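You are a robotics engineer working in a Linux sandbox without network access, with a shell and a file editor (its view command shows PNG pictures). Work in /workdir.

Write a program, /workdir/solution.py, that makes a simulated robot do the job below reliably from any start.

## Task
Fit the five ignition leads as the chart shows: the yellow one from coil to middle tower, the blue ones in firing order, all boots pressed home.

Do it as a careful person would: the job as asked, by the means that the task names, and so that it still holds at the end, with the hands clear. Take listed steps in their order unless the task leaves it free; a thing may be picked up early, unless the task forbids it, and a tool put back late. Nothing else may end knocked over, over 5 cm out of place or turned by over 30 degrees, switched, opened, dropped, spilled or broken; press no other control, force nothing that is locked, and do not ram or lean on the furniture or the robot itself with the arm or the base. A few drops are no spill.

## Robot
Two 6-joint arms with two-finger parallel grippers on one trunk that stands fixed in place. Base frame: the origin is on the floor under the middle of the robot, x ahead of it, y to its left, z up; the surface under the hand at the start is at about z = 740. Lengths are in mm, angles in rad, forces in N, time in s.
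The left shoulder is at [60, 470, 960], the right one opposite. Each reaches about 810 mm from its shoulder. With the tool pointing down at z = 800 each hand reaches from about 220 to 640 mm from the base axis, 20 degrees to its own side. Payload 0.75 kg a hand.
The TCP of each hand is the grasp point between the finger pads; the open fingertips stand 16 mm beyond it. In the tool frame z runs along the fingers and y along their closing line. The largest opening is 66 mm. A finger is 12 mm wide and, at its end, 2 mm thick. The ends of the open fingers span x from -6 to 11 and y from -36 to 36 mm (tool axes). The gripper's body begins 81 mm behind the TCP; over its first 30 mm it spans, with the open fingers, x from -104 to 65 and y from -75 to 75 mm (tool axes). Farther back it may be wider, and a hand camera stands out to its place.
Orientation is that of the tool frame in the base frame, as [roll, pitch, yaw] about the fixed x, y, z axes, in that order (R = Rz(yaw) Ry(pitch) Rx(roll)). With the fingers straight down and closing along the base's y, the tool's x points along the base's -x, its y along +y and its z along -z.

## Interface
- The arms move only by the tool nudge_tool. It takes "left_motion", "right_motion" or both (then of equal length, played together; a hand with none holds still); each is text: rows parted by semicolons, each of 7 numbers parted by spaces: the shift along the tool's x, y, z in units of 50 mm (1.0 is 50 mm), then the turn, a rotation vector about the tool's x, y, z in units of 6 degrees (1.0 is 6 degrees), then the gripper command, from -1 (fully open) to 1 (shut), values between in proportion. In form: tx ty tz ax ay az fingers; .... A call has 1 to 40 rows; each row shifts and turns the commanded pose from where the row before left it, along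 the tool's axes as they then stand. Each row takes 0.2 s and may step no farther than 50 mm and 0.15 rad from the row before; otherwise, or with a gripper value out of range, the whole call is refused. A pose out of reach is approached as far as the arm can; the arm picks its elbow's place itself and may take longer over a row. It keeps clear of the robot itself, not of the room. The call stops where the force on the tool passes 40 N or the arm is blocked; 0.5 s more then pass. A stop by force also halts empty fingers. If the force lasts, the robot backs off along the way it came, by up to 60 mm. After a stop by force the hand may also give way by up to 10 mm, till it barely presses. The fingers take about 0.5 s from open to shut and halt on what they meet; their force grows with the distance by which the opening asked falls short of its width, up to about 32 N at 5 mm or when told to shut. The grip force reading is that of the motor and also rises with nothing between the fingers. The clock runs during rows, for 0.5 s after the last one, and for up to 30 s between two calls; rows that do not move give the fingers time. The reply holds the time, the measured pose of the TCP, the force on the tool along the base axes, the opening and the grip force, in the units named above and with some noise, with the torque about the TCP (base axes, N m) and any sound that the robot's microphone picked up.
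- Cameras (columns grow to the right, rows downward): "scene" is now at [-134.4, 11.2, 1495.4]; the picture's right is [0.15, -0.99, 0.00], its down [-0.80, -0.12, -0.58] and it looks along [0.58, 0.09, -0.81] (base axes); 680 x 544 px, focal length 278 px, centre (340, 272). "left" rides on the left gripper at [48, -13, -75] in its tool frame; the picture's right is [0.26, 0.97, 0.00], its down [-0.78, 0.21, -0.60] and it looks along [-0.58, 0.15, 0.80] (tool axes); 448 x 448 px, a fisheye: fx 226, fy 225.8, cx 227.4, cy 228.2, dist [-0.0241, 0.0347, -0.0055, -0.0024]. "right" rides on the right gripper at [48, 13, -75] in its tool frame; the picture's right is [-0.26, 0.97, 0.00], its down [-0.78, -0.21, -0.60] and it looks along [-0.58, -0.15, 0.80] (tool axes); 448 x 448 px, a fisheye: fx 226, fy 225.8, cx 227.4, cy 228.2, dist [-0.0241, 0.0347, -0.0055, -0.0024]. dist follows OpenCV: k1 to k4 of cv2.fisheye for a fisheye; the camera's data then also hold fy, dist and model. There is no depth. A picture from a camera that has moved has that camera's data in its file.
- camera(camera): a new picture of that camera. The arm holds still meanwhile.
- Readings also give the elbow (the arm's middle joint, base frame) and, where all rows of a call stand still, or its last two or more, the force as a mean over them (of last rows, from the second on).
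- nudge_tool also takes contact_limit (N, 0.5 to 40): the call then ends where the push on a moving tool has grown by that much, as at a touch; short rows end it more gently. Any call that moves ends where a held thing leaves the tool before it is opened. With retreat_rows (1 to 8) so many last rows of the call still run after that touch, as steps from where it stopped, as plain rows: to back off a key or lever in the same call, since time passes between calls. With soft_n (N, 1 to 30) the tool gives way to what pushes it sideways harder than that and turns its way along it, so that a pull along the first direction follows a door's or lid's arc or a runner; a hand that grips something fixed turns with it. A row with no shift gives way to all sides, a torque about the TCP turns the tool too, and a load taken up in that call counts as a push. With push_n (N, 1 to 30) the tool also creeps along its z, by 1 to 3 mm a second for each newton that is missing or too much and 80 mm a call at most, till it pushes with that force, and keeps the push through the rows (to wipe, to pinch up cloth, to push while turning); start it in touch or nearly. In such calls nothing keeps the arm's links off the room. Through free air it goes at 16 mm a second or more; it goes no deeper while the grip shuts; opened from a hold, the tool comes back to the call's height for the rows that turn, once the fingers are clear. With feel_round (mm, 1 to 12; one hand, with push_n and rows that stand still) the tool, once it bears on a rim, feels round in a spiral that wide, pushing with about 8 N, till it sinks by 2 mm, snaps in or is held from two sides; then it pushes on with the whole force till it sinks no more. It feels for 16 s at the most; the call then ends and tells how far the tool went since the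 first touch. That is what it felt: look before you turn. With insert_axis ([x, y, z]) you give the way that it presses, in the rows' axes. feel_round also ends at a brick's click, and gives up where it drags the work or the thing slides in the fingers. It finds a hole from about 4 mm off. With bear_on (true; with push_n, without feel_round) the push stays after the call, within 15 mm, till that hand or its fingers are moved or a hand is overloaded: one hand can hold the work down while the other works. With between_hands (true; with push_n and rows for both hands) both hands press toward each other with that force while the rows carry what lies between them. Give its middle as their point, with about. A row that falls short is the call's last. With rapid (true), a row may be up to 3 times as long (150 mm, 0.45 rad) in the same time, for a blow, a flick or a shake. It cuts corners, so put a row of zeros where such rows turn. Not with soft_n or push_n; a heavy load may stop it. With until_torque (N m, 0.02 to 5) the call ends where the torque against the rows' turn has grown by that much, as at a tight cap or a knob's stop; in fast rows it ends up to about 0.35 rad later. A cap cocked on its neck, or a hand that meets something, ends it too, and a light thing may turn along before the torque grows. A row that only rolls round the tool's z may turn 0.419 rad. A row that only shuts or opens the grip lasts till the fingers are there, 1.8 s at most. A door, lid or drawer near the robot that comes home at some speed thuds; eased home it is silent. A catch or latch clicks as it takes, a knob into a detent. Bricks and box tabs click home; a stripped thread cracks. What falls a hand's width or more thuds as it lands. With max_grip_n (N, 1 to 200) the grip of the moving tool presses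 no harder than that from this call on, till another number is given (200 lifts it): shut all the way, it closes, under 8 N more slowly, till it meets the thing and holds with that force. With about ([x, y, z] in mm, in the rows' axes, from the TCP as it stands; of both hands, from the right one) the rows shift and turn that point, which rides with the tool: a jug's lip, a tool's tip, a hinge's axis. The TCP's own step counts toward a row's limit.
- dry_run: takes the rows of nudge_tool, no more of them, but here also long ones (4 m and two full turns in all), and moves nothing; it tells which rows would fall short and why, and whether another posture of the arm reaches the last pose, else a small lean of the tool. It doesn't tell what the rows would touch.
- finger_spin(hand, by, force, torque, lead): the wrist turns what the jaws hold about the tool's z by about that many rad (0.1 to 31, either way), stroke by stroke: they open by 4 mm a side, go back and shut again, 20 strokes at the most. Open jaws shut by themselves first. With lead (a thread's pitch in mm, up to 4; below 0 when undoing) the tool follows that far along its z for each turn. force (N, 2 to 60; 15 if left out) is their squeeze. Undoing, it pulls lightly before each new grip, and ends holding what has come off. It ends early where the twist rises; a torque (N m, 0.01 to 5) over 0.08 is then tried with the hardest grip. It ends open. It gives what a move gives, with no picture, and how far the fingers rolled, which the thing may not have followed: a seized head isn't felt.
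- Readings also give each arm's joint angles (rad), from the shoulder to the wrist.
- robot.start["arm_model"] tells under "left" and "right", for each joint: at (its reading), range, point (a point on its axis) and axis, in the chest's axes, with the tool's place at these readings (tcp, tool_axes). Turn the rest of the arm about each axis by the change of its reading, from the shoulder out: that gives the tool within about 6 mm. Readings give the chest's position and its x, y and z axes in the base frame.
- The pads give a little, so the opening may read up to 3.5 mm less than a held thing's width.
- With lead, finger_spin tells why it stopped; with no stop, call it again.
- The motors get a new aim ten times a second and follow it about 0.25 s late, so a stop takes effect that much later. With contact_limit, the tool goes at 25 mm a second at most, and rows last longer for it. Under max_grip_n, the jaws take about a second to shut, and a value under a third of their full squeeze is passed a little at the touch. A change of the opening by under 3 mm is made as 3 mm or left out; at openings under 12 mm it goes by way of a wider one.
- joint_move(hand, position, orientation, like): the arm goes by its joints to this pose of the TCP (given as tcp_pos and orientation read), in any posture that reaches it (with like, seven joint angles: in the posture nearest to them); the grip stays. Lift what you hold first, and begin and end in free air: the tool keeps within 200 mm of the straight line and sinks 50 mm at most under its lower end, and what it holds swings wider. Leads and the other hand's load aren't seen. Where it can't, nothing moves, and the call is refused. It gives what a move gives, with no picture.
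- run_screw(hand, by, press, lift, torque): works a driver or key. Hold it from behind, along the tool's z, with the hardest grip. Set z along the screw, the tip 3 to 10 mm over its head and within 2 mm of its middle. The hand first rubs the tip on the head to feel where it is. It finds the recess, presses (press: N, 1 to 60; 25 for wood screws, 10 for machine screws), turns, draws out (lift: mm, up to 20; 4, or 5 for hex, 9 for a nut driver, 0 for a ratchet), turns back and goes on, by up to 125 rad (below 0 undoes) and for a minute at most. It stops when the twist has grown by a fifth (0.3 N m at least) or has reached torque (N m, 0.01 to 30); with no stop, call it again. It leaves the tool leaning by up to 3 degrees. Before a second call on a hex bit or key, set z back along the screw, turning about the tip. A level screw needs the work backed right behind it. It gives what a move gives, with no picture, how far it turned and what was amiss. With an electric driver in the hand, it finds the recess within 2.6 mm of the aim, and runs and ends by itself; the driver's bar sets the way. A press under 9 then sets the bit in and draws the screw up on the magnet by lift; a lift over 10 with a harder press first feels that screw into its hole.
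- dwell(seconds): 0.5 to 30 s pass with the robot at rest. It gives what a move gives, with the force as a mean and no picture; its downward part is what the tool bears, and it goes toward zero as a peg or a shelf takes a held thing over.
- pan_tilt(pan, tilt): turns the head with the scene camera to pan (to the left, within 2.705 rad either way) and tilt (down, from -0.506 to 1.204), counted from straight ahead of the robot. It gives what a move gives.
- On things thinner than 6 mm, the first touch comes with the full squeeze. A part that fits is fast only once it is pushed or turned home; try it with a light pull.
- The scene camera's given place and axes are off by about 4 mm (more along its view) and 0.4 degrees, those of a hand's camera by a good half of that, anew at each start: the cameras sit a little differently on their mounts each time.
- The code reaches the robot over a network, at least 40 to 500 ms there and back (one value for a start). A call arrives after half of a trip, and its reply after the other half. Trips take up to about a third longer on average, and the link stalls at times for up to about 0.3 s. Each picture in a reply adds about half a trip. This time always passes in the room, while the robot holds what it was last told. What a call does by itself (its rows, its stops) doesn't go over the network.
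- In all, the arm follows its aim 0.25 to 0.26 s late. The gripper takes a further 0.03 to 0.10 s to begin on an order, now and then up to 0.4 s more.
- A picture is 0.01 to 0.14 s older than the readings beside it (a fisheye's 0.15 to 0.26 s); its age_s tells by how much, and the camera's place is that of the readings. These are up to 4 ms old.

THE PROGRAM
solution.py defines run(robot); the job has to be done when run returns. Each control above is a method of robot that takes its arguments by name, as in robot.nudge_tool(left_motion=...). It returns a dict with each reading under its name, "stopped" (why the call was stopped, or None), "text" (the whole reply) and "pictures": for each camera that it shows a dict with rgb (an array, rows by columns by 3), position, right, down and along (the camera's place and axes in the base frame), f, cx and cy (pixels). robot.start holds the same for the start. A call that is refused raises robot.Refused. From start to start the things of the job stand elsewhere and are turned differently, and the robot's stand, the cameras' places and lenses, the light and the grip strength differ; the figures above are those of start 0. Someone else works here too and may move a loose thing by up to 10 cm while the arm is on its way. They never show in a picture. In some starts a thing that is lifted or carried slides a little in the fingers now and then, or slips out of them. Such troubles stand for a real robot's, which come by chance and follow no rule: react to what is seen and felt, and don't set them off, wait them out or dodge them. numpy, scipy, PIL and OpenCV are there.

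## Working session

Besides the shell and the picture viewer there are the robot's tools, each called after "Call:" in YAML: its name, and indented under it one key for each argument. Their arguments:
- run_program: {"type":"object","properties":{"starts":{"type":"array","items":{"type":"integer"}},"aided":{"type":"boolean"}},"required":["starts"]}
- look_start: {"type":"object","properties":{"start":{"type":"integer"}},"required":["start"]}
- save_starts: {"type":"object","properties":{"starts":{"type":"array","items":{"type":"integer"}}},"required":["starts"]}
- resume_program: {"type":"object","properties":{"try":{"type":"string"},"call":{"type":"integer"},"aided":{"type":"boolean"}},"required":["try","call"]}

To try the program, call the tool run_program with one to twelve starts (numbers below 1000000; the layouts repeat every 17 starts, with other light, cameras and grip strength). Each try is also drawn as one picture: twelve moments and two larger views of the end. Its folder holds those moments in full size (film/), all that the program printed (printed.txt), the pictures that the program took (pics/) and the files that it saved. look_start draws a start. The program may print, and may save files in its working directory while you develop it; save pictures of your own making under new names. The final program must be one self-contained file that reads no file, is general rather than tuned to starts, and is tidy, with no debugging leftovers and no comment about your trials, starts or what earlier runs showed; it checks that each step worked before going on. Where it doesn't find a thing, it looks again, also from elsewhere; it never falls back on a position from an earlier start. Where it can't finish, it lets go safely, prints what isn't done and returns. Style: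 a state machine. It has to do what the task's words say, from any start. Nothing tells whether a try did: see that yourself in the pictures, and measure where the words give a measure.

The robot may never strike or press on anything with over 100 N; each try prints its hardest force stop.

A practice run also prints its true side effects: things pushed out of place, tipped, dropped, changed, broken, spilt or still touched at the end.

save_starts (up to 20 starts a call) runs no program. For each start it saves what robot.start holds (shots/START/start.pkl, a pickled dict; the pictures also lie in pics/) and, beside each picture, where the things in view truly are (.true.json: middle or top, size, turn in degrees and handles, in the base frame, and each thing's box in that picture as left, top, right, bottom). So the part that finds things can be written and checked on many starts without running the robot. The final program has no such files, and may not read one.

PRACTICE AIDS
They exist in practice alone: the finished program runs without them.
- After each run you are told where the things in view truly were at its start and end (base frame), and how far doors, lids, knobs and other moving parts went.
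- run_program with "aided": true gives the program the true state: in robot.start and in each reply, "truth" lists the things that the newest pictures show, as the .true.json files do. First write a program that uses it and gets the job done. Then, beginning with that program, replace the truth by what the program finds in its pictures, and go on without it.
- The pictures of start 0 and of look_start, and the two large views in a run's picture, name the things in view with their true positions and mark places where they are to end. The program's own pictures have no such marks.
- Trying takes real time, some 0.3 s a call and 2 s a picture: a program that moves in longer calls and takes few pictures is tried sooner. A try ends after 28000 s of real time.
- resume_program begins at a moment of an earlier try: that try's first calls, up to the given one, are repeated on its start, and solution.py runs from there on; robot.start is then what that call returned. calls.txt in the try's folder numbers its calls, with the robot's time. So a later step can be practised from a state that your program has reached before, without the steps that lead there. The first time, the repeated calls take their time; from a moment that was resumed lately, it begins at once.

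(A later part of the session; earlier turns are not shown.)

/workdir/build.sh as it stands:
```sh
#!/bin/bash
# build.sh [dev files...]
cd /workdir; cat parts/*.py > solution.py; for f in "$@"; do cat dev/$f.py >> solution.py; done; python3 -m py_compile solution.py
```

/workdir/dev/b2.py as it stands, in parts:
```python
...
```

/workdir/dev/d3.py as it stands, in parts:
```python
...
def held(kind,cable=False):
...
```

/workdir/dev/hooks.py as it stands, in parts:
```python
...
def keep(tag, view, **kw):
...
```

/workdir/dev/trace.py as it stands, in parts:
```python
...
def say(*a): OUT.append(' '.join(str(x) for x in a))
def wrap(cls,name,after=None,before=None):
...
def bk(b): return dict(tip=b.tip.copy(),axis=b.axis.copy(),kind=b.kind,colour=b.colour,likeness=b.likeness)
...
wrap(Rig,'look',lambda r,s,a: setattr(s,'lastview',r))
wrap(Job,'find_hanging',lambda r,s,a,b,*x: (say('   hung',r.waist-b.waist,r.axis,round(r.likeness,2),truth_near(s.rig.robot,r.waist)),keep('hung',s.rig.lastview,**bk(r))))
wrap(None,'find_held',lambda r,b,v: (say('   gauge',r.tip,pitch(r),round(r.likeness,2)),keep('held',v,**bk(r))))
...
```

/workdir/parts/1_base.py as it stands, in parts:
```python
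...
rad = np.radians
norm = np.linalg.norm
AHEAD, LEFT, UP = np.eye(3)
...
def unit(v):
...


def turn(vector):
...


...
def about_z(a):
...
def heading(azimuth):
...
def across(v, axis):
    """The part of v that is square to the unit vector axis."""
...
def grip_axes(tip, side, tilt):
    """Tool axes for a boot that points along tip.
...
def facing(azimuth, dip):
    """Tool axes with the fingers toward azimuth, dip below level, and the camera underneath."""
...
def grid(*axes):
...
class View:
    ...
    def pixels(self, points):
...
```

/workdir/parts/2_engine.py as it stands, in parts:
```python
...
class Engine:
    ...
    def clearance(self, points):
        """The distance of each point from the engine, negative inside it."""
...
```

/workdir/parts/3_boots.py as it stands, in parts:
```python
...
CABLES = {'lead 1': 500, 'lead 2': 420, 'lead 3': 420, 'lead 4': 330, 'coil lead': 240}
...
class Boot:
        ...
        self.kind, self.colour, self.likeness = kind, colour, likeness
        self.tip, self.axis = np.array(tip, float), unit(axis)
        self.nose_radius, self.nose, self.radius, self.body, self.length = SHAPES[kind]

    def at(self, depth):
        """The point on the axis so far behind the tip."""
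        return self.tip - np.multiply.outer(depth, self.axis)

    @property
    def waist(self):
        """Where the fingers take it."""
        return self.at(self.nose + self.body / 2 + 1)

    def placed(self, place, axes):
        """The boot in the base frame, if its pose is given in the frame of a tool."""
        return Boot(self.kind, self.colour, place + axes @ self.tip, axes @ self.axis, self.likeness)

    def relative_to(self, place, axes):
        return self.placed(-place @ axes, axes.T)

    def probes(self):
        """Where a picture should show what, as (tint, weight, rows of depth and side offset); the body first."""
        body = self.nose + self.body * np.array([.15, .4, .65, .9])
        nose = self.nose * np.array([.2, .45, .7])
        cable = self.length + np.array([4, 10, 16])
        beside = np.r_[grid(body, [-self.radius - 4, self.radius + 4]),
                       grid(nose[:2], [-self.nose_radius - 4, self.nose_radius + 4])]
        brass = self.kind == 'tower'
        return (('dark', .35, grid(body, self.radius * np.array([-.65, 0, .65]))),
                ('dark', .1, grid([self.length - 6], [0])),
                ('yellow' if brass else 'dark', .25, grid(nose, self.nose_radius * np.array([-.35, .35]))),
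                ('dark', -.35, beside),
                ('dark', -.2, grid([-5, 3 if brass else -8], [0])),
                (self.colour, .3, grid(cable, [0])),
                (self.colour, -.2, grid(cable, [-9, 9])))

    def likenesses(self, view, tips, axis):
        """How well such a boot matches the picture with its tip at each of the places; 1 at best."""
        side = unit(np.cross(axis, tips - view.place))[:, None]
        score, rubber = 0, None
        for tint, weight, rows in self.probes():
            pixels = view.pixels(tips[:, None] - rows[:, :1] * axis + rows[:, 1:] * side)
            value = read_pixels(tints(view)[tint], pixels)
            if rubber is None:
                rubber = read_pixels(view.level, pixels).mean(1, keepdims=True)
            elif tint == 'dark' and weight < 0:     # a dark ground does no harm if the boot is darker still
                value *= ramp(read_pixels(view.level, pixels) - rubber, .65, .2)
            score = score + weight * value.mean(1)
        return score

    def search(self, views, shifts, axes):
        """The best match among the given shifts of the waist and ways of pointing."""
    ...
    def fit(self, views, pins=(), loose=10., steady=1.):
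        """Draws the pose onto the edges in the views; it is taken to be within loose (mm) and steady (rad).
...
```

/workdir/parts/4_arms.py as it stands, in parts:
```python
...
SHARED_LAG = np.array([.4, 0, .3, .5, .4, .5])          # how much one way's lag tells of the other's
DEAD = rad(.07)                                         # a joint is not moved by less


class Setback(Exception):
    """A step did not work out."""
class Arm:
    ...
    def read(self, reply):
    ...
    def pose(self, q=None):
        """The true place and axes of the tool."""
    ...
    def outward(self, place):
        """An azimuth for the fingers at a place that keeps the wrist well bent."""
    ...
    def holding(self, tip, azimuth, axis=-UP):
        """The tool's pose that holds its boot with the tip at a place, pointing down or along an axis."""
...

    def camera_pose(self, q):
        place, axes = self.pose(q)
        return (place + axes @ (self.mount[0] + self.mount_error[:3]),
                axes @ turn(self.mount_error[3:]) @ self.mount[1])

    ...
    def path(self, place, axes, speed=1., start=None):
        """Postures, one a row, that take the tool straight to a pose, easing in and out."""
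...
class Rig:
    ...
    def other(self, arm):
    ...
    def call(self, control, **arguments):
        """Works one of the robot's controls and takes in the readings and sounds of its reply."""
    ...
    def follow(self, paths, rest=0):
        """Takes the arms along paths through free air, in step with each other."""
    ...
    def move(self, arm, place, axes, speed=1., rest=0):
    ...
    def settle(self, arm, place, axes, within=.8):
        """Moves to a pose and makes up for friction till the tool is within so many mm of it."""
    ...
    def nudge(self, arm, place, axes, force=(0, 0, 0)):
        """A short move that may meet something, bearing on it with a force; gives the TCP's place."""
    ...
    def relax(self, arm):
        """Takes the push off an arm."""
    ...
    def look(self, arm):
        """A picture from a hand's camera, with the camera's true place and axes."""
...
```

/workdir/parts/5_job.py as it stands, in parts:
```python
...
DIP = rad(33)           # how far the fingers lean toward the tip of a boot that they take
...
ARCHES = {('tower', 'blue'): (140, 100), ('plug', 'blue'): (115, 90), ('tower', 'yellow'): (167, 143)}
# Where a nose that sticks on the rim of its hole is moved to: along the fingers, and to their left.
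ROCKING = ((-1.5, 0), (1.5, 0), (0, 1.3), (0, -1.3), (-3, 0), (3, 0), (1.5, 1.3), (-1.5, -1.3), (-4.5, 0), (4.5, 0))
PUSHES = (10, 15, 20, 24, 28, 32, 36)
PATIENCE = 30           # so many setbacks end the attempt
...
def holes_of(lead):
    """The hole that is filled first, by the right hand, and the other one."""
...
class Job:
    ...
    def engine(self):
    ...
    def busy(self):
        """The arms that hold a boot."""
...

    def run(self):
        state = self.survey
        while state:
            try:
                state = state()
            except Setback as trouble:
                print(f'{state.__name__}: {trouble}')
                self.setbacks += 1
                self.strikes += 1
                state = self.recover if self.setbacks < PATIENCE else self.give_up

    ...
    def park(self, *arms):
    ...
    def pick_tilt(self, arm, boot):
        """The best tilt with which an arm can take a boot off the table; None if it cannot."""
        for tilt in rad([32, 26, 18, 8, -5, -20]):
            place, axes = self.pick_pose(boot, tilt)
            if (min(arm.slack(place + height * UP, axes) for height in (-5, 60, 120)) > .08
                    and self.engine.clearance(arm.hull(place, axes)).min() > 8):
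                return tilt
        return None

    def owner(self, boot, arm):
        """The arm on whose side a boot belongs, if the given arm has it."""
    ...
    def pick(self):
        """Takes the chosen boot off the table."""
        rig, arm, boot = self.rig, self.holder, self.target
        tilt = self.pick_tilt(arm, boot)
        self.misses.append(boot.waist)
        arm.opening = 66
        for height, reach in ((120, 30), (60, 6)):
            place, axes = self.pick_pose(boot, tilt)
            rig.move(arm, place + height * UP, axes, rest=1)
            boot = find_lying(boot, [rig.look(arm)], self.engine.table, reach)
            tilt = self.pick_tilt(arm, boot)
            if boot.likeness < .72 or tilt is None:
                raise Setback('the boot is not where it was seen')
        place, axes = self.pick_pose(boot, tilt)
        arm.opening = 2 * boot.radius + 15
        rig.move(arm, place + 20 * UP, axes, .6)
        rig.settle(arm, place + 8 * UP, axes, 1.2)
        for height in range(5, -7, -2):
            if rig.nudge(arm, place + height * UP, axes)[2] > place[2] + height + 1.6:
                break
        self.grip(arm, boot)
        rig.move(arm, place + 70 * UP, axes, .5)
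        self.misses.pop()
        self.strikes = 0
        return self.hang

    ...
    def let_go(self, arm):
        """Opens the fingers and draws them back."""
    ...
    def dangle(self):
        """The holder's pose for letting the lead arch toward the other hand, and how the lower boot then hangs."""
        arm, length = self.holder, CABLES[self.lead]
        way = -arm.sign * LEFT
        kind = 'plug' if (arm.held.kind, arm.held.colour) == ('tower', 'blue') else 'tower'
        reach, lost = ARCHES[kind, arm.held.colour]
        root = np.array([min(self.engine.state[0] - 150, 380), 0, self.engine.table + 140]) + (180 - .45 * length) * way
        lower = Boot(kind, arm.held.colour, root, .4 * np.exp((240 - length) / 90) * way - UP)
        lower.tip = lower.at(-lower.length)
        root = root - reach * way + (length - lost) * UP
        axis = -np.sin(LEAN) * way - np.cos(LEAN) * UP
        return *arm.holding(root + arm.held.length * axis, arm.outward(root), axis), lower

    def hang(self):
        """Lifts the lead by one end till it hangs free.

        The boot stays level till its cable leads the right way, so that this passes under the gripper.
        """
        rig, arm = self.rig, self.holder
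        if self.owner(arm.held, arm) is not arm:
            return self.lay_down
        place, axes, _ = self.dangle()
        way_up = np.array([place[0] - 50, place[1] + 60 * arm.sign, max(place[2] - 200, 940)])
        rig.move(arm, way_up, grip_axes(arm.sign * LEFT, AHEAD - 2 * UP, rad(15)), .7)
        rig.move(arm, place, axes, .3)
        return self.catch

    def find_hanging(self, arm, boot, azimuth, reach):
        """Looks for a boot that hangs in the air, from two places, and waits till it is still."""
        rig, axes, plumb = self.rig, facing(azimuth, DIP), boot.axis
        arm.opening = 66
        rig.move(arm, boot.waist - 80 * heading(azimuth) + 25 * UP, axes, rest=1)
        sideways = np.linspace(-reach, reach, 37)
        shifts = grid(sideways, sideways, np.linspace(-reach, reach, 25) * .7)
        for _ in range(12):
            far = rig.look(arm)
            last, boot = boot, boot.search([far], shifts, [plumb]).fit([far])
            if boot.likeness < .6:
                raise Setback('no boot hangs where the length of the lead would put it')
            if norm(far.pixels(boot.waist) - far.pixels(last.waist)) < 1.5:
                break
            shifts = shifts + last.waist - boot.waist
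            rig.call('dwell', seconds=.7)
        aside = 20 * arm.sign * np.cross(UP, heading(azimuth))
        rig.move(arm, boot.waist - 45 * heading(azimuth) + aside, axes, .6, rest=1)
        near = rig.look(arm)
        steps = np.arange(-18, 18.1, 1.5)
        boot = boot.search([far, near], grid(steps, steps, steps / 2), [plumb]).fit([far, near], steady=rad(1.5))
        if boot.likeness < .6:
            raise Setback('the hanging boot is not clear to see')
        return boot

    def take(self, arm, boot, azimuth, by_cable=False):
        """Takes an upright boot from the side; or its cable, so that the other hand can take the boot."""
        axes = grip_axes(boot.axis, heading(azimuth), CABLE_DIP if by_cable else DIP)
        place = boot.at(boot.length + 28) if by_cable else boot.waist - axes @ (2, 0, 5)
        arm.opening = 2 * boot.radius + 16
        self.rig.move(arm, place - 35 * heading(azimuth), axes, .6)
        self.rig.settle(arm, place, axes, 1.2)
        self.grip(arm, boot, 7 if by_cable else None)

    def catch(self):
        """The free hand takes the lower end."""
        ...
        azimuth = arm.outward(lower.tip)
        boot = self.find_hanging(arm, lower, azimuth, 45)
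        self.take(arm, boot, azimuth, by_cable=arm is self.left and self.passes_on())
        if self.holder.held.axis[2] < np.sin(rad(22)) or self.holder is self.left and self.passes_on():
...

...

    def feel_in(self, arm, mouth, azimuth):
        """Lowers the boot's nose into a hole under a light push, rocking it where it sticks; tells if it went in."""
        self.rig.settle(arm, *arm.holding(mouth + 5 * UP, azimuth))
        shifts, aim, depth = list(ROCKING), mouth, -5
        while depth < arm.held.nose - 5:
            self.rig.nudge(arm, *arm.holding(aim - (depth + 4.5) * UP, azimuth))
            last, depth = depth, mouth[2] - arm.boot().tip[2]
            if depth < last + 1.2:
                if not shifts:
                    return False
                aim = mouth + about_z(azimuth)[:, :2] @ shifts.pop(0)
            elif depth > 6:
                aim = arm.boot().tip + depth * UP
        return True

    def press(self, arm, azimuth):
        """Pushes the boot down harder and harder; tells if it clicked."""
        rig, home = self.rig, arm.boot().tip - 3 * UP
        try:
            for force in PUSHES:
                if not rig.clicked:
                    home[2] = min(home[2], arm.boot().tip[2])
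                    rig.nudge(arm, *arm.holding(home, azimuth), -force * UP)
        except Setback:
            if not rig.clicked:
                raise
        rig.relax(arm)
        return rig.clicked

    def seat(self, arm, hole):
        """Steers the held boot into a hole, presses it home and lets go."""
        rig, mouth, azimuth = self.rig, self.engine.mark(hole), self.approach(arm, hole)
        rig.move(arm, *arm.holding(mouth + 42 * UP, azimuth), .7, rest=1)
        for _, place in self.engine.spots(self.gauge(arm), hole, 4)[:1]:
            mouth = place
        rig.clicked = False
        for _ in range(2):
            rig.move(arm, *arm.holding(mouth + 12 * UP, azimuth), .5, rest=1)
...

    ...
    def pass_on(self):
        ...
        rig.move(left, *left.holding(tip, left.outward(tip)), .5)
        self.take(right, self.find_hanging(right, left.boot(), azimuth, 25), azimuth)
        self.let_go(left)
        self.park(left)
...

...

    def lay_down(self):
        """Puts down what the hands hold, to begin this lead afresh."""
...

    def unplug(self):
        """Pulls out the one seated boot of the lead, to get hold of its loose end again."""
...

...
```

View /workdir/view/a.png

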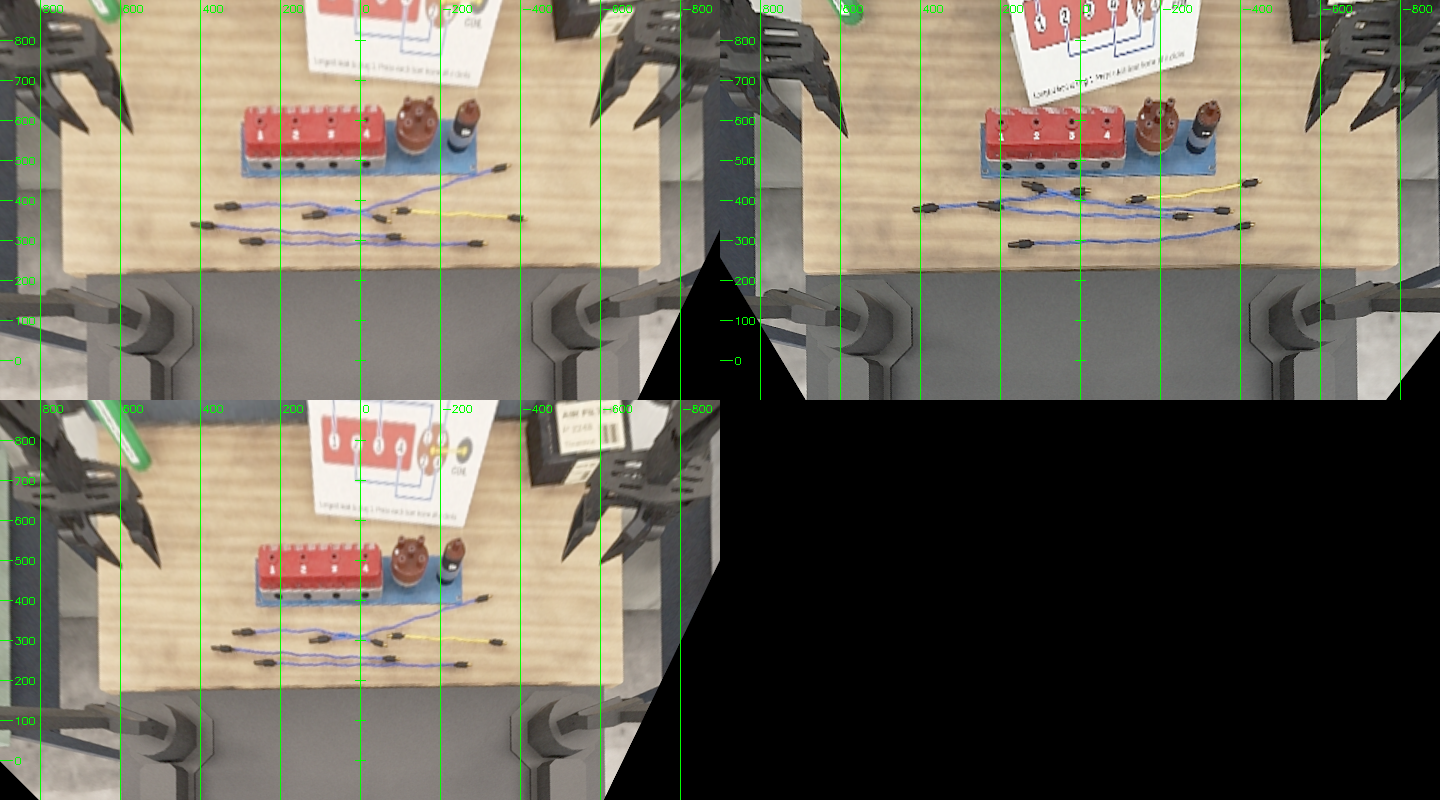

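```bash
cd /workdir && python3 - <<'EOF'
p='parts/3_boots.py'; s=open(p).read()
s=s.replace("(self.colour, .3, grid(cable, [0])),","(self.colour, .5, grid(cable, [0])),")
s=s.replace("score, rubber = 0, None","score, rubber = -.2, None")
open(p,'w').write(s)

p='parts/4_arms.py'; s=open(p).read()
s=s.replace("DEAD = rad(.07)                                         # a joint is not moved by less",
"DEAD = rad(.07)                                         # a joint is not moved by less\nDECK = 180, 833                                         # the front edge and the top of the robot's own deck")
s=s.replace('''    def camera_pose(self, q):''','''    def room(self, place, axes, engine):
        """How far the gripper is from the engine and from the robot's deck."""
        hull = self.hull(place, axes)
        return min(engine.clearance(hull).min(), (hull[:, ::2] - DECK).max(1).min() - 15)

    def camera_pose(self, q):''')
open(p,'w').write(s)

p='parts/5_job.py'; s=open(p).read()
s=s.replace("and self.engine.clearance(arm.hull(place, axes)).min() > 8):","and arm.room(place, axes, self.engine) > 8):")
a=s.index("# Where a nose that sticks"); b=s.index("PUSHES =")
s=s[:a]+s[b:]
s=s.replace('''        for height in range(5, -7, -2):
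            if rig.nudge(arm, place + height * UP, axes)[2] > place[2] + height + 1.6:
                break
''','''        for height in range(5, -9, -2):
            above = rig.nudge(arm, place + height * UP, axes)[2] - place[2]
            if height + 1.6 < above < 2.5:
                break
        if above > 5:
            raise Setback('the fingers do not get down to the table')
''')
a=s.index("    def find_hanging("); b=s.index("    def take(self")
s=s[:a]+'''    def watch(self, arm, boot, reach):
        """Looks for a hanging boot within reach of a place till it is still; gives it and the last picture."""
        steps = np.linspace(-reach, reach, 37)
        shifts = grid(steps, steps, steps[5:-5])
        last = None
        for _ in range(12):
            view = self.rig.look(arm)
            ways = [turn(lean * unit(boot.waist - view.place)) @ boot.axis for lean in rad([0, -12, 12, -24, 24])]
            found = boot.search([view], shifts, ways).fit([view], steady=rad(5))
            if found.likeness < .5 or last and norm(view.pixels(found.waist) - view.pixels(last.waist)) < 1.5:
                break
            last = found
            self.rig.call('dwell', seconds=.7)
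        return found, view

    def find_hanging(self, arm, boot, azimuth, reach):
        """Locates a boot that hangs in the air by two clear views of it; None if there are none."""
        rig, axes, views = self.rig, facing(azimuth, DIP), []
        steps = np.arange(-18, 18.1, 1.5)
        arm.opening = 66
        for aside, above in ((0, 25), (20, 0), (-20, 0), (35, 45), (-35, 45)):
            stand = about_z(azimuth) @ (-45 if views else -80, aside * arm.sign, above)
            rig.move(arm, boot.waist + stand, axes, .6 if views else 1, rest=1)
            if views:
                pair = [views[0], rig.look(arm)]
                found = boot.search(pair, grid(steps, steps, steps / 2), [boot.axis]).fit(pair, steady=rad(2))
                if found.likeness > .75:
                    return found
            else:
                found, view = self.watch(arm, boot, reach)
                if found.likeness > .72:
                    boot, views = found, [view]
        return None

'''+s[b:]
s=s.replace('''        boot = self.find_hanging(arm, lower, azimuth, 45)
        self.take(arm''','''        boot = self.find_hanging(arm, lower, azimuth, 50)
        if boot is None:
            self.strikes += 1
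            raise Setback('no boot hangs where the length of the lead would put it')
        self.take(arm''')
s=s.replace('''        self.take(right, self.find_hanging(right, left.boot(), azimuth, 25), azimuth)
''','''        boot = self.find_hanging(right, left.boot(), azimuth, 25)
        if boot is None:
            raise Setback('the boot under the left fingers is not to be seen')
        self.take(right, boot, azimuth)
''')
a=s.index("    def feel_in("); b=s.index("    def seat(self")
s=s[:a]+'''    def feel_in(self, arm, mouth, azimuth):
        """Sets the boot's nose down on the likeliest places for a hole till it sinks in; tells if it did."""
        rig, steps = self.rig, np.arange(-5, 5.1, .25)
        spots = grid(steps, steps, [0])
        odds = (1 + norm(spots / (1.1, .8, 1), axis=1) ** 2 / 3) ** -2.5
        spots = mouth + spots @ about_z(azimuth).T
        for _ in range(9):
            aim = spots[cv2.GaussianBlur(odds.reshape(len(steps), -1), (0, 0), 3).argmax()]
            rig.settle(arm, *arm.holding(aim + 3 * UP, azimuth))
            for depth, force, due in ((1, 0, -9), (5, 0, 1.8), (9, 3, 2.2), (10, 9, 6.5)):
                rig.nudge(arm, *arm.holding(aim - depth * UP, azimuth), -force * UP)
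                miss = arm.boot().tip - mouth
                if -miss[2] > 6.5:
                    return True
                if -miss[2] < due:
                    break
            odds *= 1 - .85 * np.exp(-(norm(across(mouth + miss - spots, UP), axis=1) / 1.1) ** 4)
            rig.nudge(arm, *arm.holding(aim + 4 * UP, azimuth))
        return False

    def press(self, arm, azimuth):
        """Pushes the boot down, the harder the longer it does not give; tells if it clicked."""
        rig, forces = self.rig, list(PUSHES)
        tip = start = arm.boot().tip
        try:
            while forces and not rig.clicked and tip[2] > start[2] - arm.held.nose:
                rig.nudge(arm, *arm.holding(np.r_[start[:2], tip[2] - 3], azimuth), -forces[0] * UP)
                last, tip = tip, arm.boot().tip
                if tip[2] > last[2] - 2:
                    forces.pop(0)
        except Setback:
            if not rig.clicked:
                raise
        rig.relax(arm)
        return rig.clicked

'''+s[b:]
s=s.replace("PUSHES = (10, 15, 20, 24, 28, 32, 36)","PUSHES = (4, 9, 14, 18, 22, 26, 30, 34)")
a=s.index("    def lay_down("); b=s.index("    def unplug(")
s=s[:a]+'''    def laid(self, arm, way, y):
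        """The pose in which an arm's boot is just over the table, pointing a way, with its cable beginning at y."""
        axes = grip_axes(way, -UP, rad(25))
        root = axes @ arm.held.at(arm.held.length)
        return np.array([self.lane, y - root[1], self.engine.table + 28]), axes

    def lay_down(self):
        """Puts down what the hands hold, stretched out along the table, to begin this lead afresh."""
        rig, length, arm = self.rig, CABLES[self.lead], self.busy[0]
        plugged = self.seated.intersection(holes_of(self.lead))
        if plugged and len(self.busy) == 2:
            self.let_go(self.left)
            arm = self.right
        if len(self.busy) == 1:
            self.park(rig.other(arm))
        if plugged:
            tip = self.engine.at(min(.8 * length, 260) * heading(arm.sign * rad(130)) + 785 * UP)
            for height in (110, 0):
                rig.move(arm, *arm.holding(tip + height * UP, arm.outward(tip), .4 * arm.sign * LEFT - UP), .5)
        elif len(self.busy) == 2:
            rig.follow({arm: arm.path(*self.laid(arm, arm.sign * LEFT, arm.sign * (length / 2 - 12)), .5)
                        for arm in self.busy})
        elif self.owner(arm.held, arm) is arm:
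            self.lift(arm)
            rig.move(arm, *self.laid(arm, arm.sign * LEFT, arm.sign * (length + 10)), .4)
        else:
            place, axes = self.laid(arm, -arm.sign * LEFT, 20 * arm.sign)
            for height in (120, 0):
                rig.move(arm, place + height * UP, axes, .5)
        for arm in self.busy:
            self.let_go(arm)
        self.strikes = 0
        return self.unplug if plugged else self.choose

'''+s[b:]
a=s.index("    def hang(self):"); b=s.index("    def watch(")
s=s[:a]+'''    def lift(self, arm):
        """Lifts the lead by one end till it hangs free.

        The boot stays level till its cable leads the right way, so that this passes under the gripper.
        """
        self.holder = arm
        place, axes, _ = self.dangle()
        if norm(arm.pose()[0] - place) > 30:
            way_up = np.array([place[0] - 50, place[1] + 60 * arm.sign, max(place[2] - 200, 940)])
            self.rig.move(arm, way_up, grip_axes(arm.sign * LEFT, AHEAD - 2 * UP, rad(15)), .7)
        self.rig.move(arm, place, axes, .3)

    def hang(self):
        if self.owner(self.holder.held, self.holder) is not self.holder:
            return self.lay_down
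        self.lift(self.holder)
        return self.catch

'''+s[b:]
s=s.replace("root = np.array([min(self.engine.state[0] - 150, 380), 0,","root = np.array([self.lane, 0,")
s=s.replace('''    def run(self):''','''    @property
    def lane(self):
        """The x of the line before the engine over which leads are handled."""
        return min(self.engine.state[0] - 150, 380)

    def run(self):''')
open(p,'w').write(s)

p='dev/trace.py'; s=open(p).read()
s=s.replace("wrap(Job,'find_hanging',lambda r,s,a,b,*x: (","wrap(Job,'watch',lambda r,s,a,b,*x: (say('   watch',r[0].waist-b.waist,round(r[0].likeness,2)),keep('watch',r[1],**bk(r[0]))))\nwrap(Job,'find_hanging',lambda r,s,a,b,*x: r and (")
open(p,'w').write(s)
EOF
./build.sh hooks trace; cd dev; python3 b2.py | cut -c1-200
```

```text
0 10 10 P1:0.88/1/c0.1 P2:0.82/5/c0.1 P3:0.81/1/c0.4 P4:0.88/3/c0.2 P5:0.79/1/c0.3 T1:0.75/6/c0.0 T2:0.88/2/c0.8 T3:0.83/6/c0.1 T4:0.84/2/c0.1 T5:0.84/5/c0.2
      [('lead 1', ['P1 1.00', 'T1 1.00']), ('lead 4', ['P4 1.00', 'T4 1.00'])] 1.6s
1 10 10 P1:0.96/6/c0.3 P2:0.94/7/c0.1 P3:0.92/4/c0.6 P4:0.95/4/c0.2 P5:0.93/6/c0.1 T1:0.94/10/c0.1 T2:0.95/6/c0.5 T3:0.94/7/c0.1 T4:0.96/4/c0.4 T5:0.93/9/c0.3
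      [('lead 1', ['P1 1.00', 'T1 1.00']), ('lead 4', ['P4 1.00', 'T4 1.00'])] 1.5s
2 10 11 P1:0.90/8/c0.5 P2:0.89/3/c0.1 P3:0.76/10/c1.0 P3!!:0.80/7/c0.9 P4:0.93/5/c0.2 P5:0.81/5/c0.2 T1:0.93/6/c0.1 T2:0.80/5/c0.8 T3:0.93/7/c0.1 T4:0.85/6/c0.1 T5:0.84/5/c0.1
      [('lead 1', ['P1 1.00', 'T1 1.00']), ('lead 4', ['P4 1.00', 'T4 1.00'])] 2.0s
3 10 11 P1:0.93/12/c0.4 P2:0.95/11/c0.1 P3:0.95/11/c0.3 P4:0.94/10/c0.2 P5:0.69/9/c0.8 P5!!:0.73/10/c0.8 T1:0.91/10/c0.3 T2:0.85/10/c0.7 T3:0.85/8/c0.9 T4:0.92/11/c0.4 T5:0.84/8/c0.1
      [('lead 1', ['P1 1.00', 'T1 1.00']), ('lead 4', ['P4 1.00', 'T4 1.00'])] 2.9s
4 10 10 P1:0.87/9/c0.8 P2:0.96/8/c0.3 P3:0.93/12/c0.5 P4:0.92/10/c0.1 P5:0.94/10/c0.3 T1:0.96/13/c0.1 T2:0.97/12/c0.2 T3:0.97/12/c0.1 T4:0.98/9/c0.2 T5:0.93/12/c0.2
      [('lead 1', ['P1 1.00', 'T1 1.00']), ('lead 4', ['P4 1.00', 'T4 1.00'])] 2.8s
5 10 10 P1:0.93/2/c0.3 P2:0.88/2/c0.7 P3:0.84/6/c0.4 P4:0.94/6/c0.2 P5:0.90/3/c0.9 T1:0.93/5/c0.1 T2:0.82/6/c0.6 T3:0.93/4/c0.2 T4:0.80/3/c0.9 T5:0.88/7/c0.2
      [('lead 1', ['P1 1.00', 'T1 1.00']), ('lead 4', ['P4 1.00', 'T4 1.00'])] 1.8s
6 10 10 P1:0.93/7/c0.5 P2:0.94/4/c0.4 P3:0.93/6/c0.4 P4:0.91/3/c0.5 P5:0.74/9/c0.4 T1:0.91/10/c0.3 T2:0.89/6/c0.3 T3:0.87/9/c0.2 T4:0.86/8/c0.3 T5:0.79/10/c0.4
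      [('lead 1', ['P1 1.00', 'T1 1.00']), ('lead 4', ['P4 1.00', 'T4 1.00'])] 3.0s
7 10 11 P1:0.94/5/c0.7 P2:0.98/4/c0.2 P3:0.94/8/c0.3 P4:0.95/1/c0.2 P5:0.91/12/c0.1 T1:0.95/15/c0.1 T2:0.91/10/c0.8 T2!!:0.92/17/c0.8 T3:0.99/16/c0.3 T4:0.91/10/c0.4 T5:0.92/16/c0.3
      [('lead 1', ['P1 1.00', 'T1 1.00']), ('lead 4', ['P4 1.00', 'T4 1.00'])] 2.3s
8 10 10 P1:0.96/4/c0.2 P2:0.95/5/c0.1 P3:0.95/4/c0.2 P4:0.95/3/c0.2 P5:0.88/2/c0.2 T1:0.91/4/c0.3 T2:0.94/3/c0.2 T3:0.94/4/c0.3 T4:0.94/5/c0.2 T5:0.86/6/c0.3
      [('lead 1', ['P1 1.00', 'T1 1.00']), ('lead 4', ['P4 1.00', 'T4 1.00'])] 1.6s
9 10 10 P1:0.97/4/c0.2 P2:0.94/3/c0.2 P3:0.92/6/c0.1 P4:0.91/3/c0.2 P5:0.86/8/c0.0 T1:0.94/9/c0.2 T2:0.90/7/c0.5 T3:0.89/11/c0.1 T4:0.93/5/c0.2 T5:0.78/10/c0.2
      [('lead 1', ['P1 1.00', 'T1 1.00']), ('lead 4', ['P4 1.00', 'T4 1.00'])] 1.6s
10 10 10 P1:0.97/6/c0.2 P2:0.97/5/c0.1 P3:0.94/4/c0.7 P4:0.95/6/c0.3 P5:0.89/2/c0.1 T1:0.99/2/c0.1 T2:0.83/3/c0.7 T3:0.97/0/c0.1 T4:0.93/1/c0.1 T5:0.91/2/c0.1
      [('lead 1', ['P1 1.00', 'T1 1.00']), ('lead 4', ['P4 1.00', 'T4 1.00'])] 2.1s
11 10 10 P1:0.86/8/c0.8 P2:0.97/10/c0.1 P3:0.91/6/c0.7 P4:0.97/9/c0.3 P5:0.95/4/c0.3 T1:0.98/3/c0.2 T2:0.97/4/c0.1 T3:0.97/4/c0.3 T4:0.95/3/c0.4 T5:0.97/5/c0.2
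      [('lead 1', ['P1 1.00', 'T1 1.00']), ('lead 4', ['P4 1.00', 'T4 1.00'])] 3.0s
12 10 10 P1:0.97/4/c0.1 P2:0.89/5/c0.1 P3:0.94/4/c0.6 P4:0.90/5/c0.2 P5:0.90/5/c0.3 T1:0.97/4/c0.1 T2:0.97/3/c0.1 T3:0.98/5/c0.1 T4:0.94/4/c0.2 T5:0.93/6/c0.2
      [('lead 1', ['P1 1.00', 'T1 1.00']), ('lead 4', ['P4 1.00', 'T4 1.00'])] 2.0s
13 10 10 P1:0.84/12/c0.2 P2:0.95/16/c0.4 P3:0.89/11/c0.2 P4:0.92/15/c0.4 P5:0.84/9/c0.3 T1:0.91/10/c0.2 T2:0.84/11/c0.7 T3:0.91/9/c0.2 T4:0.89/13/c0.5 T5:0.86/9/c0.4
      [('lead 1', ['P1 1.00', 'T1 1.00']), ('lead 4', ['P4 1.00', 'T4 1.00'])] 3.3s
14 10 10 P1:0.96/5/c0.4 P2:0.96/6/c0.3 P3:0.92/3/c0.2 P4:0.94/5/c0.2 P5:0.95/7/c0.2 T1:0.95/11/c0.1 T2:0.95/7/c0.2 T3:0.97/12/c0.2 T4:0.96/4/c0.4 T5:0.91/12/c0.2
      [('lead 1', ['P1 1.00', 'T1 1.00']), ('lead 4', ['P4 1.00', 'T4 1.00'])] 2.9s
15 10 11 P1:0.86/5/c0.1 P2:0.94/6/c0.1 P3:0.87/6/c0.1 P3!!:0.82/6/c0.3 P4:0.88/6/c0.4 P5:0.82/9/c0.3 T1:0.93/10/c0.2 T2:0.92/9/c0.2 T3:0.92/11/c0.2 T4:0.92/8/c0.4 T5:0.85/10/c0.2
      [('lead 1', ['P1 1.00', 'T1 1.00']), ('lead 4', ['P4 1.00', 'T4 1.00'])] 4.2s
16 10 10 P1:0.93/2/c0.2 P2:0.95/3/c0.1 P3:0.92/2/c0.2 P4:0.82/3/c0.2 P5:0.82/5/c0.2 T1:0.92/10/c0.1 T2:0.84/6/c0.4 T3:0.90/7/c0.1 T4:0.86/4/c0.1 T5:0.86/8/c0.2
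      [('lead 1', ['P1 1.00', 'T1 1.00']), ('lead 4', ['P4 1.00', 'T4 1.00'])] 2.0s
```

Call:
run_program:
  starts: [2,3,4,5]
  aided: true

```text
start 2: the program ran to its end; ended at 1228 s after 677 calls; force stops 1, the hardest at 44 N; side effects: none; picture: runs/022_start2/film.png
truly, at the start (base frame, mm): blue plug lead middle [310.0, -32.0, 747.0]; plug boot middle [371.0, 242.0, 750.0], turned 145.0 degrees; tower boot middle [277.0, -303.0, 748.0], turned 175.0 degrees; blue plug lead middle [322.0, 136.0, 744.0]; plug boot middle [332.0, 375.0, 749.0], turned 169.0 degrees; tower boot middle [331.0, -98.0, 748.0], turned 180.0 degrees; blue plug lead middle [350.0, -96.0, 744.0]; plug boot middle [356.0, 145.0, 749.0], turned 176.0 degrees; tower boot middle [344.0, -330.0, 748.0], turned 179.0 degrees; blue plug lead middle [396.0, 201.0, 745.0]; plug boot middle [398.0, 397.0, 749.0], turned 179.0 degrees; tower boot middle [394.0, 12.0, 748.0], turned 179.0 degrees; yellow coil lead middle [411.0, -206.0, 745.0]; tower boot middle [400.0, -62.0, 748.0], turned -176.0 degrees; tower boot middle [421.0, -350.0, 748.0], turned -176.0 degrees
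truly, at the end (base frame, mm): blue plug lead middle [555.0, 70.0, 955.0]; plug boot middle [525.0, 225.0, 821.0], turned -157.0 degrees; tower boot middle [550.0, -105.0, 846.0], turned 23.0 degrees; blue plug lead middle [529.0, 20.0, 945.0]; plug boot middle [525.0, 145.0, 821.0], turned -158.0 degrees; tower boot middle [500.0, -105.0, 846.0], turned 20.0 degrees; blue plug lead middle [550.0, -36.0, 951.0]; plug boot middle [525.0, 65.0, 821.0], turned -158.0 degrees; tower boot middle [550.0, -155.0, 846.0], turned 23.0 degrees; blue plug lead middle [517.0, -80.0, 936.0]; plug boot middle [525.0, -15.0, 821.0], turned -178.0 degrees; tower boot middle [500.0, -155.0, 846.0], turned 23.0 degrees; yellow coil lead middle [541.0, -192.0, 923.0]; tower boot middle [530.0, -242.0, 858.0], turned -84.0 degrees; tower boot middle [525.0, -130.0, 846.0], turned 23.0 degrees
seat_first: the boot is not to be made out in the right fingers
seat_first: the boot is not to be made out in the right fingers
seat_first: the boot is not to be made out in the right fingers
seat_first: the boot is not to be made out in the right fingers

start 3: the program ran to its end; ended at 779 s after 422 calls; force stops 0; side effects: none; picture: runs/022_start3/film.png
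truly, at the start (base frame, mm): blue plug lead middle [352.0, -140.0, 744.0]; plug boot middle [340.0, 140.0, 749.0], turned -177.0 degrees; tower boot middle [366.0, -414.0, 748.0], turned -176.0 degrees; blue plug lead middle [367.0, 92.0, 744.0]; plug boot middle [369.0, 333.0, 749.0], turned 180.0 degrees; tower boot middle [365.0, -142.0, 748.0], turned 180.0 degrees; blue plug lead middle [424.0, -84.0, 745.0]; plug boot middle [431.0, 155.0, 749.0], turned 171.0 degrees; tower boot middle [472.0, -310.0, 749.0], turned -165.0 degrees; blue plug lead middle [484.0, 129.0, 745.0]; plug boot middle [509.0, 323.0, 749.0], turned 173.0 degrees; tower boot middle [461.0, -59.0, 748.0], turned 173.0 degrees; yellow coil lead middle [466.0, -336.0, 745.0]; tower boot middle [446.0, -193.0, 748.0], turned -171.0 degrees; tower boot middle [486.0, -478.0, 748.0], turned -172.0 degrees
truly, at the end (base frame, mm): blue plug lead middle [605.0, 19.0, 955.0]; plug boot middle [575.0, 175.0, 821.0], turned -159.0 degrees; tower boot middle [600.0, -155.0, 846.0], turned 23.0 degrees; blue plug lead middle [600.0, -86.0, 951.0]; plug boot middle [575.0, 15.0, 821.0], turned -169.0 degrees; tower boot middle [600.0, -205.0, 846.0], turned 22.0 degrees; blue plug lead middle [450.0, -71.0, 746.0]; plug boot middle [437.0, 169.0, 749.0], turned 8.0 degrees; tower boot middle [469.0, -305.0, 748.0], turned -174.0 degrees; blue plug lead middle [484.0, 129.0, 745.0]; plug boot middle [509.0, 323.0, 749.0], turned 173.0 degrees; tower boot middle [461.0, -59.0, 748.0], turned 173.0 degrees; yellow coil lead middle [401.0, -134.0, 747.0]; tower boot middle [422.0, 8.0, 748.0], turned 169.0 degrees; tower boot middle [383.0, -276.0, 749.0], turned 157.0 degrees
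catch: the left fingers did not shut on the boot
catch: the left fingers did not shut on the boot
catch: the left fingers did not shut on the boot
catch: the left fingers did not shut on the boot
catch: the left fingers did not shut on the boot
catch: the left fingers did not shut on the boot
catch: the left fingers did not shut on the boot
catch: the left fingers did not shut on the boot
not done: coil lead, lead 2, lead 4

start 4: the program ran to its end; ended at 1178 s after 856 calls; force stops 3, the hardest at 40 N; side effects: none; picture: runs/022_start4/film.png
truly, at the start (base frame, mm): blue plug lead middle [308.0, 26.0, 744.0]; plug boot middle [293.0, 306.0, 749.0], turned -177.0 degrees; tower boot middle [323.0, -248.0, 748.0], turned -177.0 degrees; blue plug lead middle [314.0, 236.0, 744.0]; plug boot middle [294.0, 477.0, 749.0], turned -175.0 degrees; tower boot middle [333.0, 3.0, 748.0], turned -175.0 degrees; blue plug lead middle [367.0, 89.0, 744.0]; plug boot middle [384.0, 329.0, 749.0], turned 176.0 degrees; tower boot middle [350.0, -144.0, 748.0], turned 176.0 degrees; blue plug lead middle [411.0, 297.0, 745.0]; plug boot middle [429.0, 492.0, 749.0], turned 175.0 degrees; tower boot middle [394.0, 109.0, 748.0], turned 175.0 degrees; yellow coil lead middle [439.0, -171.0, 745.0]; tower boot middle [422.0, -28.0, 748.0], turned -173.0 degrees; tower boot middle [457.0, -314.0, 748.0], turned -173.0 degrees
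truly, at the end (base frame, mm): blue plug lead middle [547.0, 170.0, 956.0]; plug boot middle [525.0, 325.0, 821.0], turned -155.0 degrees; tower boot middle [550.0, -5.0, 846.0], turned 43.0 degrees; blue plug lead middle [528.0, 119.0, 946.0]; plug boot middle [525.0, 245.0, 821.0], turned -158.0 degrees; tower boot middle [500.0, -5.0, 846.0], turned 32.0 degrees; blue plug lead middle [549.0, 64.0, 951.0]; plug boot middle [525.0, 165.0, 821.0], turned -158.0 degrees; tower boot middle [550.0, -55.0, 846.0], turned 28.0 degrees; blue plug lead middle [515.0, 18.0, 936.0]; plug boot middle [525.0, 85.0, 821.0], turned -158.0 degrees; tower boot middle [500.0, -55.0, 846.0], turned 21.0 degrees; yellow coil lead middle [541.0, -93.0, 922.0]; tower boot middle [530.0, -142.0, 858.0], turned -88.0 degrees; tower boot middle [525.0, -30.0, 846.0], turned 28.0 degrees
catch: the left fingers did not shut on the boot
seat_second: stopped in row 3 (left hand): the force on the tool passed its limit at 40 N 
seat_second: stopped in row 3 (left hand): the force on the tool passed its limit at 40 N

start 5: the program ran to its end; ended at 1250 s after 705 calls; force stops 3, the hardest at 43 N; side effects: none; picture: runs/022_start5/film.png
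truly, at the start (base frame, mm): blue plug lead middle [299.0, -135.0, 744.0]; plug boot middle [286.0, 145.0, 749.0], turned -176.0 degrees; tower boot middle [326.0, -408.0, 748.0], turned -171.0 degrees; blue plug lead middle [362.0, -21.0, 744.0]; plug boot middle [382.0, 219.0, 751.0], turned 176.0 degrees; tower boot middle [350.0, -255.0, 748.0], turned 178.0 degrees; blue plug lead middle [384.0, -124.0, 746.0]; plug boot middle [429.0, 111.0, 750.0], turned 153.0 degrees; tower boot middle [364.0, -357.0, 748.0], turned 176.0 degrees; blue plug lead middle [399.0, 185.0, 745.0]; plug boot middle [378.0, 380.0, 749.0], turned -174.0 degrees; tower boot middle [417.0, -3.0, 748.0], turned -174.0 degrees; yellow coil lead middle [412.0, -284.0, 745.0]; tower boot middle [395.0, -141.0, 748.0], turned -174.0 degrees; tower boot middle [432.0, -426.0, 748.0], turned -172.0 degrees
truly, at the end (base frame, mm): blue plug lead middle [560.0, 15.0, 955.0]; plug boot middle [525.0, 175.0, 821.0], turned -160.0 degrees; tower boot middle [550.0, -155.0, 846.0], turned 21.0 degrees; blue plug lead middle [529.0, -25.0, 945.0]; plug boot middle [525.0, 95.0, 821.0], turned -159.0 degrees; tower boot middle [500.0, -155.0, 846.0], turned 22.0 degrees; blue plug lead middle [551.0, -86.0, 950.0]; plug boot middle [525.0, 15.0, 821.0], turned -168.0 degrees; tower boot middle [550.0, -205.0, 846.0], turned 22.0 degrees; blue plug lead middle [516.0, -133.0, 936.0]; plug boot middle [525.0, -65.0, 821.0], turned 177.0 degrees; tower boot middle [500.0, -205.0, 846.0], turned 22.0 degrees; yellow coil lead middle [539.0, -240.0, 925.0]; tower boot middle [530.0, -292.0, 858.0], turned -83.0 degrees; tower boot middle [525.0, -180.0, 846.0], turned 22.0 degrees
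seat_second: stopped in row 3 (left hand): the force on the tool passed its limit at 43 N 
recover: stopped in row 5 (left hand): the force on the tool passed its limit at 40 N (the
seat_second: stopped in row 2 (left hand): the force on the tool passed its limit at 41 N 
catch: the left fingers did not shut on the boot
catch: the left fingers did not shut on the boot
```

```bash
cd /workdir && cat > tr.sh <<'EOF'
#!/bin/bash
# tr.sh RUN [lines before]: context of each setback
for d in runs/$1*; do echo "## $d feel: $(grep feel_in $d/trace.txt | awk '{printf "%s%s ", substr($2,1,1), $4}')"; 
grep -v "nudge miss\|^      \[[0-9]*\] \['heard: snap\|   spot\|   bends" $d/trace.txt | grep -B${2:-3} '^[a-z_]*: ' | cut -c1-${3:-125}; done
EOF
chmod +x tr.sh; ./tr.sh 022 3 | head -120
```

```text
## runs/022_start2 feel: T36 T8 T55 T4 T20 T33 T31 T9 T62 T10 
   seat middle tower 0
   gauge [26.01  2.58 26.25] 34.7 0.49
   gauge [26.01  2.58 26.25] 34.7 0.38
seat_first: the boot is not to be made out in the right fingers
--
   seat tower 4 0
   gauge [28.25 -0.06 19.09] 30.6 0.59
   gauge [28.25 -0.06 19.09] 30.6 0.41
seat_first: the boot is not to be made out in the right fingers
--
   seat tower 4 0
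   gauge [28.25 -0.06 19.09] 30.6 0.66
   gauge [28.25 -0.06 19.09] 30.6 0.4
seat_first: the boot is not to be made out in the right fingers
--
   seat tower 4 0
   gauge [28.25 -0.06 19.09] 30.6 0.61
   gauge [28.25 -0.06 19.09] 30.6 0.42
seat_first: the boot is not to be made out in the right fingers
## runs/022_start3 feel: T18 T5 T27 T7 
== catch ['coil lead'] call 220 t 376.8
   watch [53.82 -9.07 -6.61] 0.95
   hung [47.52 -7.47 -5.5 ] [ 0.01  0.43 -0.9 ] 0.97 ([434.0, 72.0, 849.0], 154.0, 24)
catch: the left fingers did not shut on the boot
--
== catch ['coil lead'] call 238 t 409.4
   watch [54.88 -9.92 -5.99] 0.96
   hung [49.61 -8.65 -4.82] [ 0.01  0.43 -0.9 ] 0.99 ([436.0, 71.0, 850.0], 153.0, 24)
catch: the left fingers did not shut on the boot
--
== catch ['coil lead'] call 260 t 446.9
   watch [ 53.53 -10.92  -6.73] 0.99
   hung [46.81 -9.25 -6.02] [ 0.01  0.42 -0.91] 0.99 ([435.0, 70.0, 849.0], 153.0, 23)
catch: the left fingers did not shut on the boot
--
== catch ['coil lead'] call 304 t 539.0
   watch [ 62.92 -13.44 -13.77] 0.97
   hung [ 55.27 -11.51 -12.13] [ 0.    0.42 -0.91] 0.98 ([443.0, 68.0, 842.0], 149.0, 23)
catch: the left fingers did not shut on the boot
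--
== catch ['coil lead'] call 322 t 571.7
   watch [ 62.18 -14.78 -13.44] 0.97
   hung [ 57.74 -13.4  -12.49] [ 0.03  0.41 -0.91] 0.98 ([444.0, 66.0, 842.0], 148.0, 23)
catch: the left fingers did not shut on the boot
--
== catch ['coil lead'] call 340 t 605.6
   watch [ 63.75 -15.26 -13.83] 0.96
   hung [ 59.24 -14.01 -12.6 ] [ 0.    0.42 -0.91] 0.98 ([445.0, 65.0, 842.0], 148.0, 23)
catch: the left fingers did not shut on the boot
--
== catch ['coil lead'] call 379 t 692.0
   watch [ 52.18 -13.18 -12.03] 0.99
   hung [ 46.02 -11.39 -11.01] [ 0.02  0.41 -0.91] 0.99 ([433.0, 68.0, 843.0], 153.0, 23)
catch: the left fingers did not shut on the boot
--
== catch ['coil lead'] call 401 t 729.1
   watch [ 51.81 -11.19 -10.65] 0.99
   hung [45.67 -9.72 -8.98] [-0.01  0.42 -0.91] 0.99 ([433.0, 70.0, 845.0], 154.0, 23)
catch: the left fingers did not shut on the boot
## runs/022_start4 feel: T45 T4 F72 T15 T9 T34 F58 T54 T68 T9 T61 T9 T10 T5 
== catch ['coil lead'] call 317 t 467.4
   watch [17.97  0.38  5.92] 0.97
   hung [14.03  1.26  6.35] [ 0.01  0.44 -0.9 ] 0.98 ([384.0, 84.0, 861.0], 178.0, 25)
catch: the left fingers did not shut on the boot
--
   gauge [38.78  0.87 30.5 ] 30.5 0.72
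   feel_in True nudges 9
      [803] ['stopped in row 3 (left hand): the force on the tool passed its limit at 40 N (the readings are from after the s
seat_second: stopped in row 3 (left hand): the force on the tool passed its limit at 40 N (the readings are from after the st
--
   gauge [38.78  0.87 30.5 ] 30.5 0.69
   feel_in True nudges 10
      [828] ['stopped in row 3 (left hand): the force on the tool passed its limit at 40 N (the readings are from after the s
seat_second: stopped in row 3 (left hand): the force on the tool passed its limit at 40 N (the readings are from after the st
## runs/022_start5 feel: T42 T4 T7 T20 T4 T8 T8 T14 T10 T46 T8 T23 T9 
   gauge [35.34  0.06 26.81] 33.8 0.62
   feel_in True nudges 4
      [136] ['stopped in row 3 (left hand): the force on the tool passed its limit at 43 N (the readings are from after the s
seat_second: stopped in row 3 (left hand): the force on the tool passed its limit at 43 N (the readings are from after the st
== recover ['lead 1'] call 137 t 245.7
      [139] ['stopped in row 5 (left hand): the force on the tool passed its limit at 40 N (the readings are from after the s
recover: stopped in row 5 (left hand): the force on the tool passed its limit at 40 N (the readings are from after the stop);
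--
   gauge [34.37 -0.3  28.5 ] 36.3 0.57
   feel_in True nudges 7
      [164] ['stopped in row 2 (left hand): the force on the tool passed its limit at 41 N (the readings are from after the s
seat_second: stopped in row 2 (left hand): the force on the tool passed its limit at 41 N (the readings are from after the st
--
== catch ['coil lead'] call 381 t 687.5
   watch [15.82  4.04  2.66] 0.96
   hung [12.81  4.7   3.09] [ 0.02  0.45 -0.89] 0.98 ([389.0, 83.0, 857.0], 178.0, 26)
catch: the left fingers did not shut on the boot
--
== catch ['coil lead'] call 398 t 721.8
   watch [16.97  3.78  2.81] 0.97
   hung [14.06  4.44  3.15] [ 0.03  0.45 -0.89] 0.98 ([389.0, 83.0, 857.0], 177.0, 27)
catch: the left fingers did not shut on the boot
```

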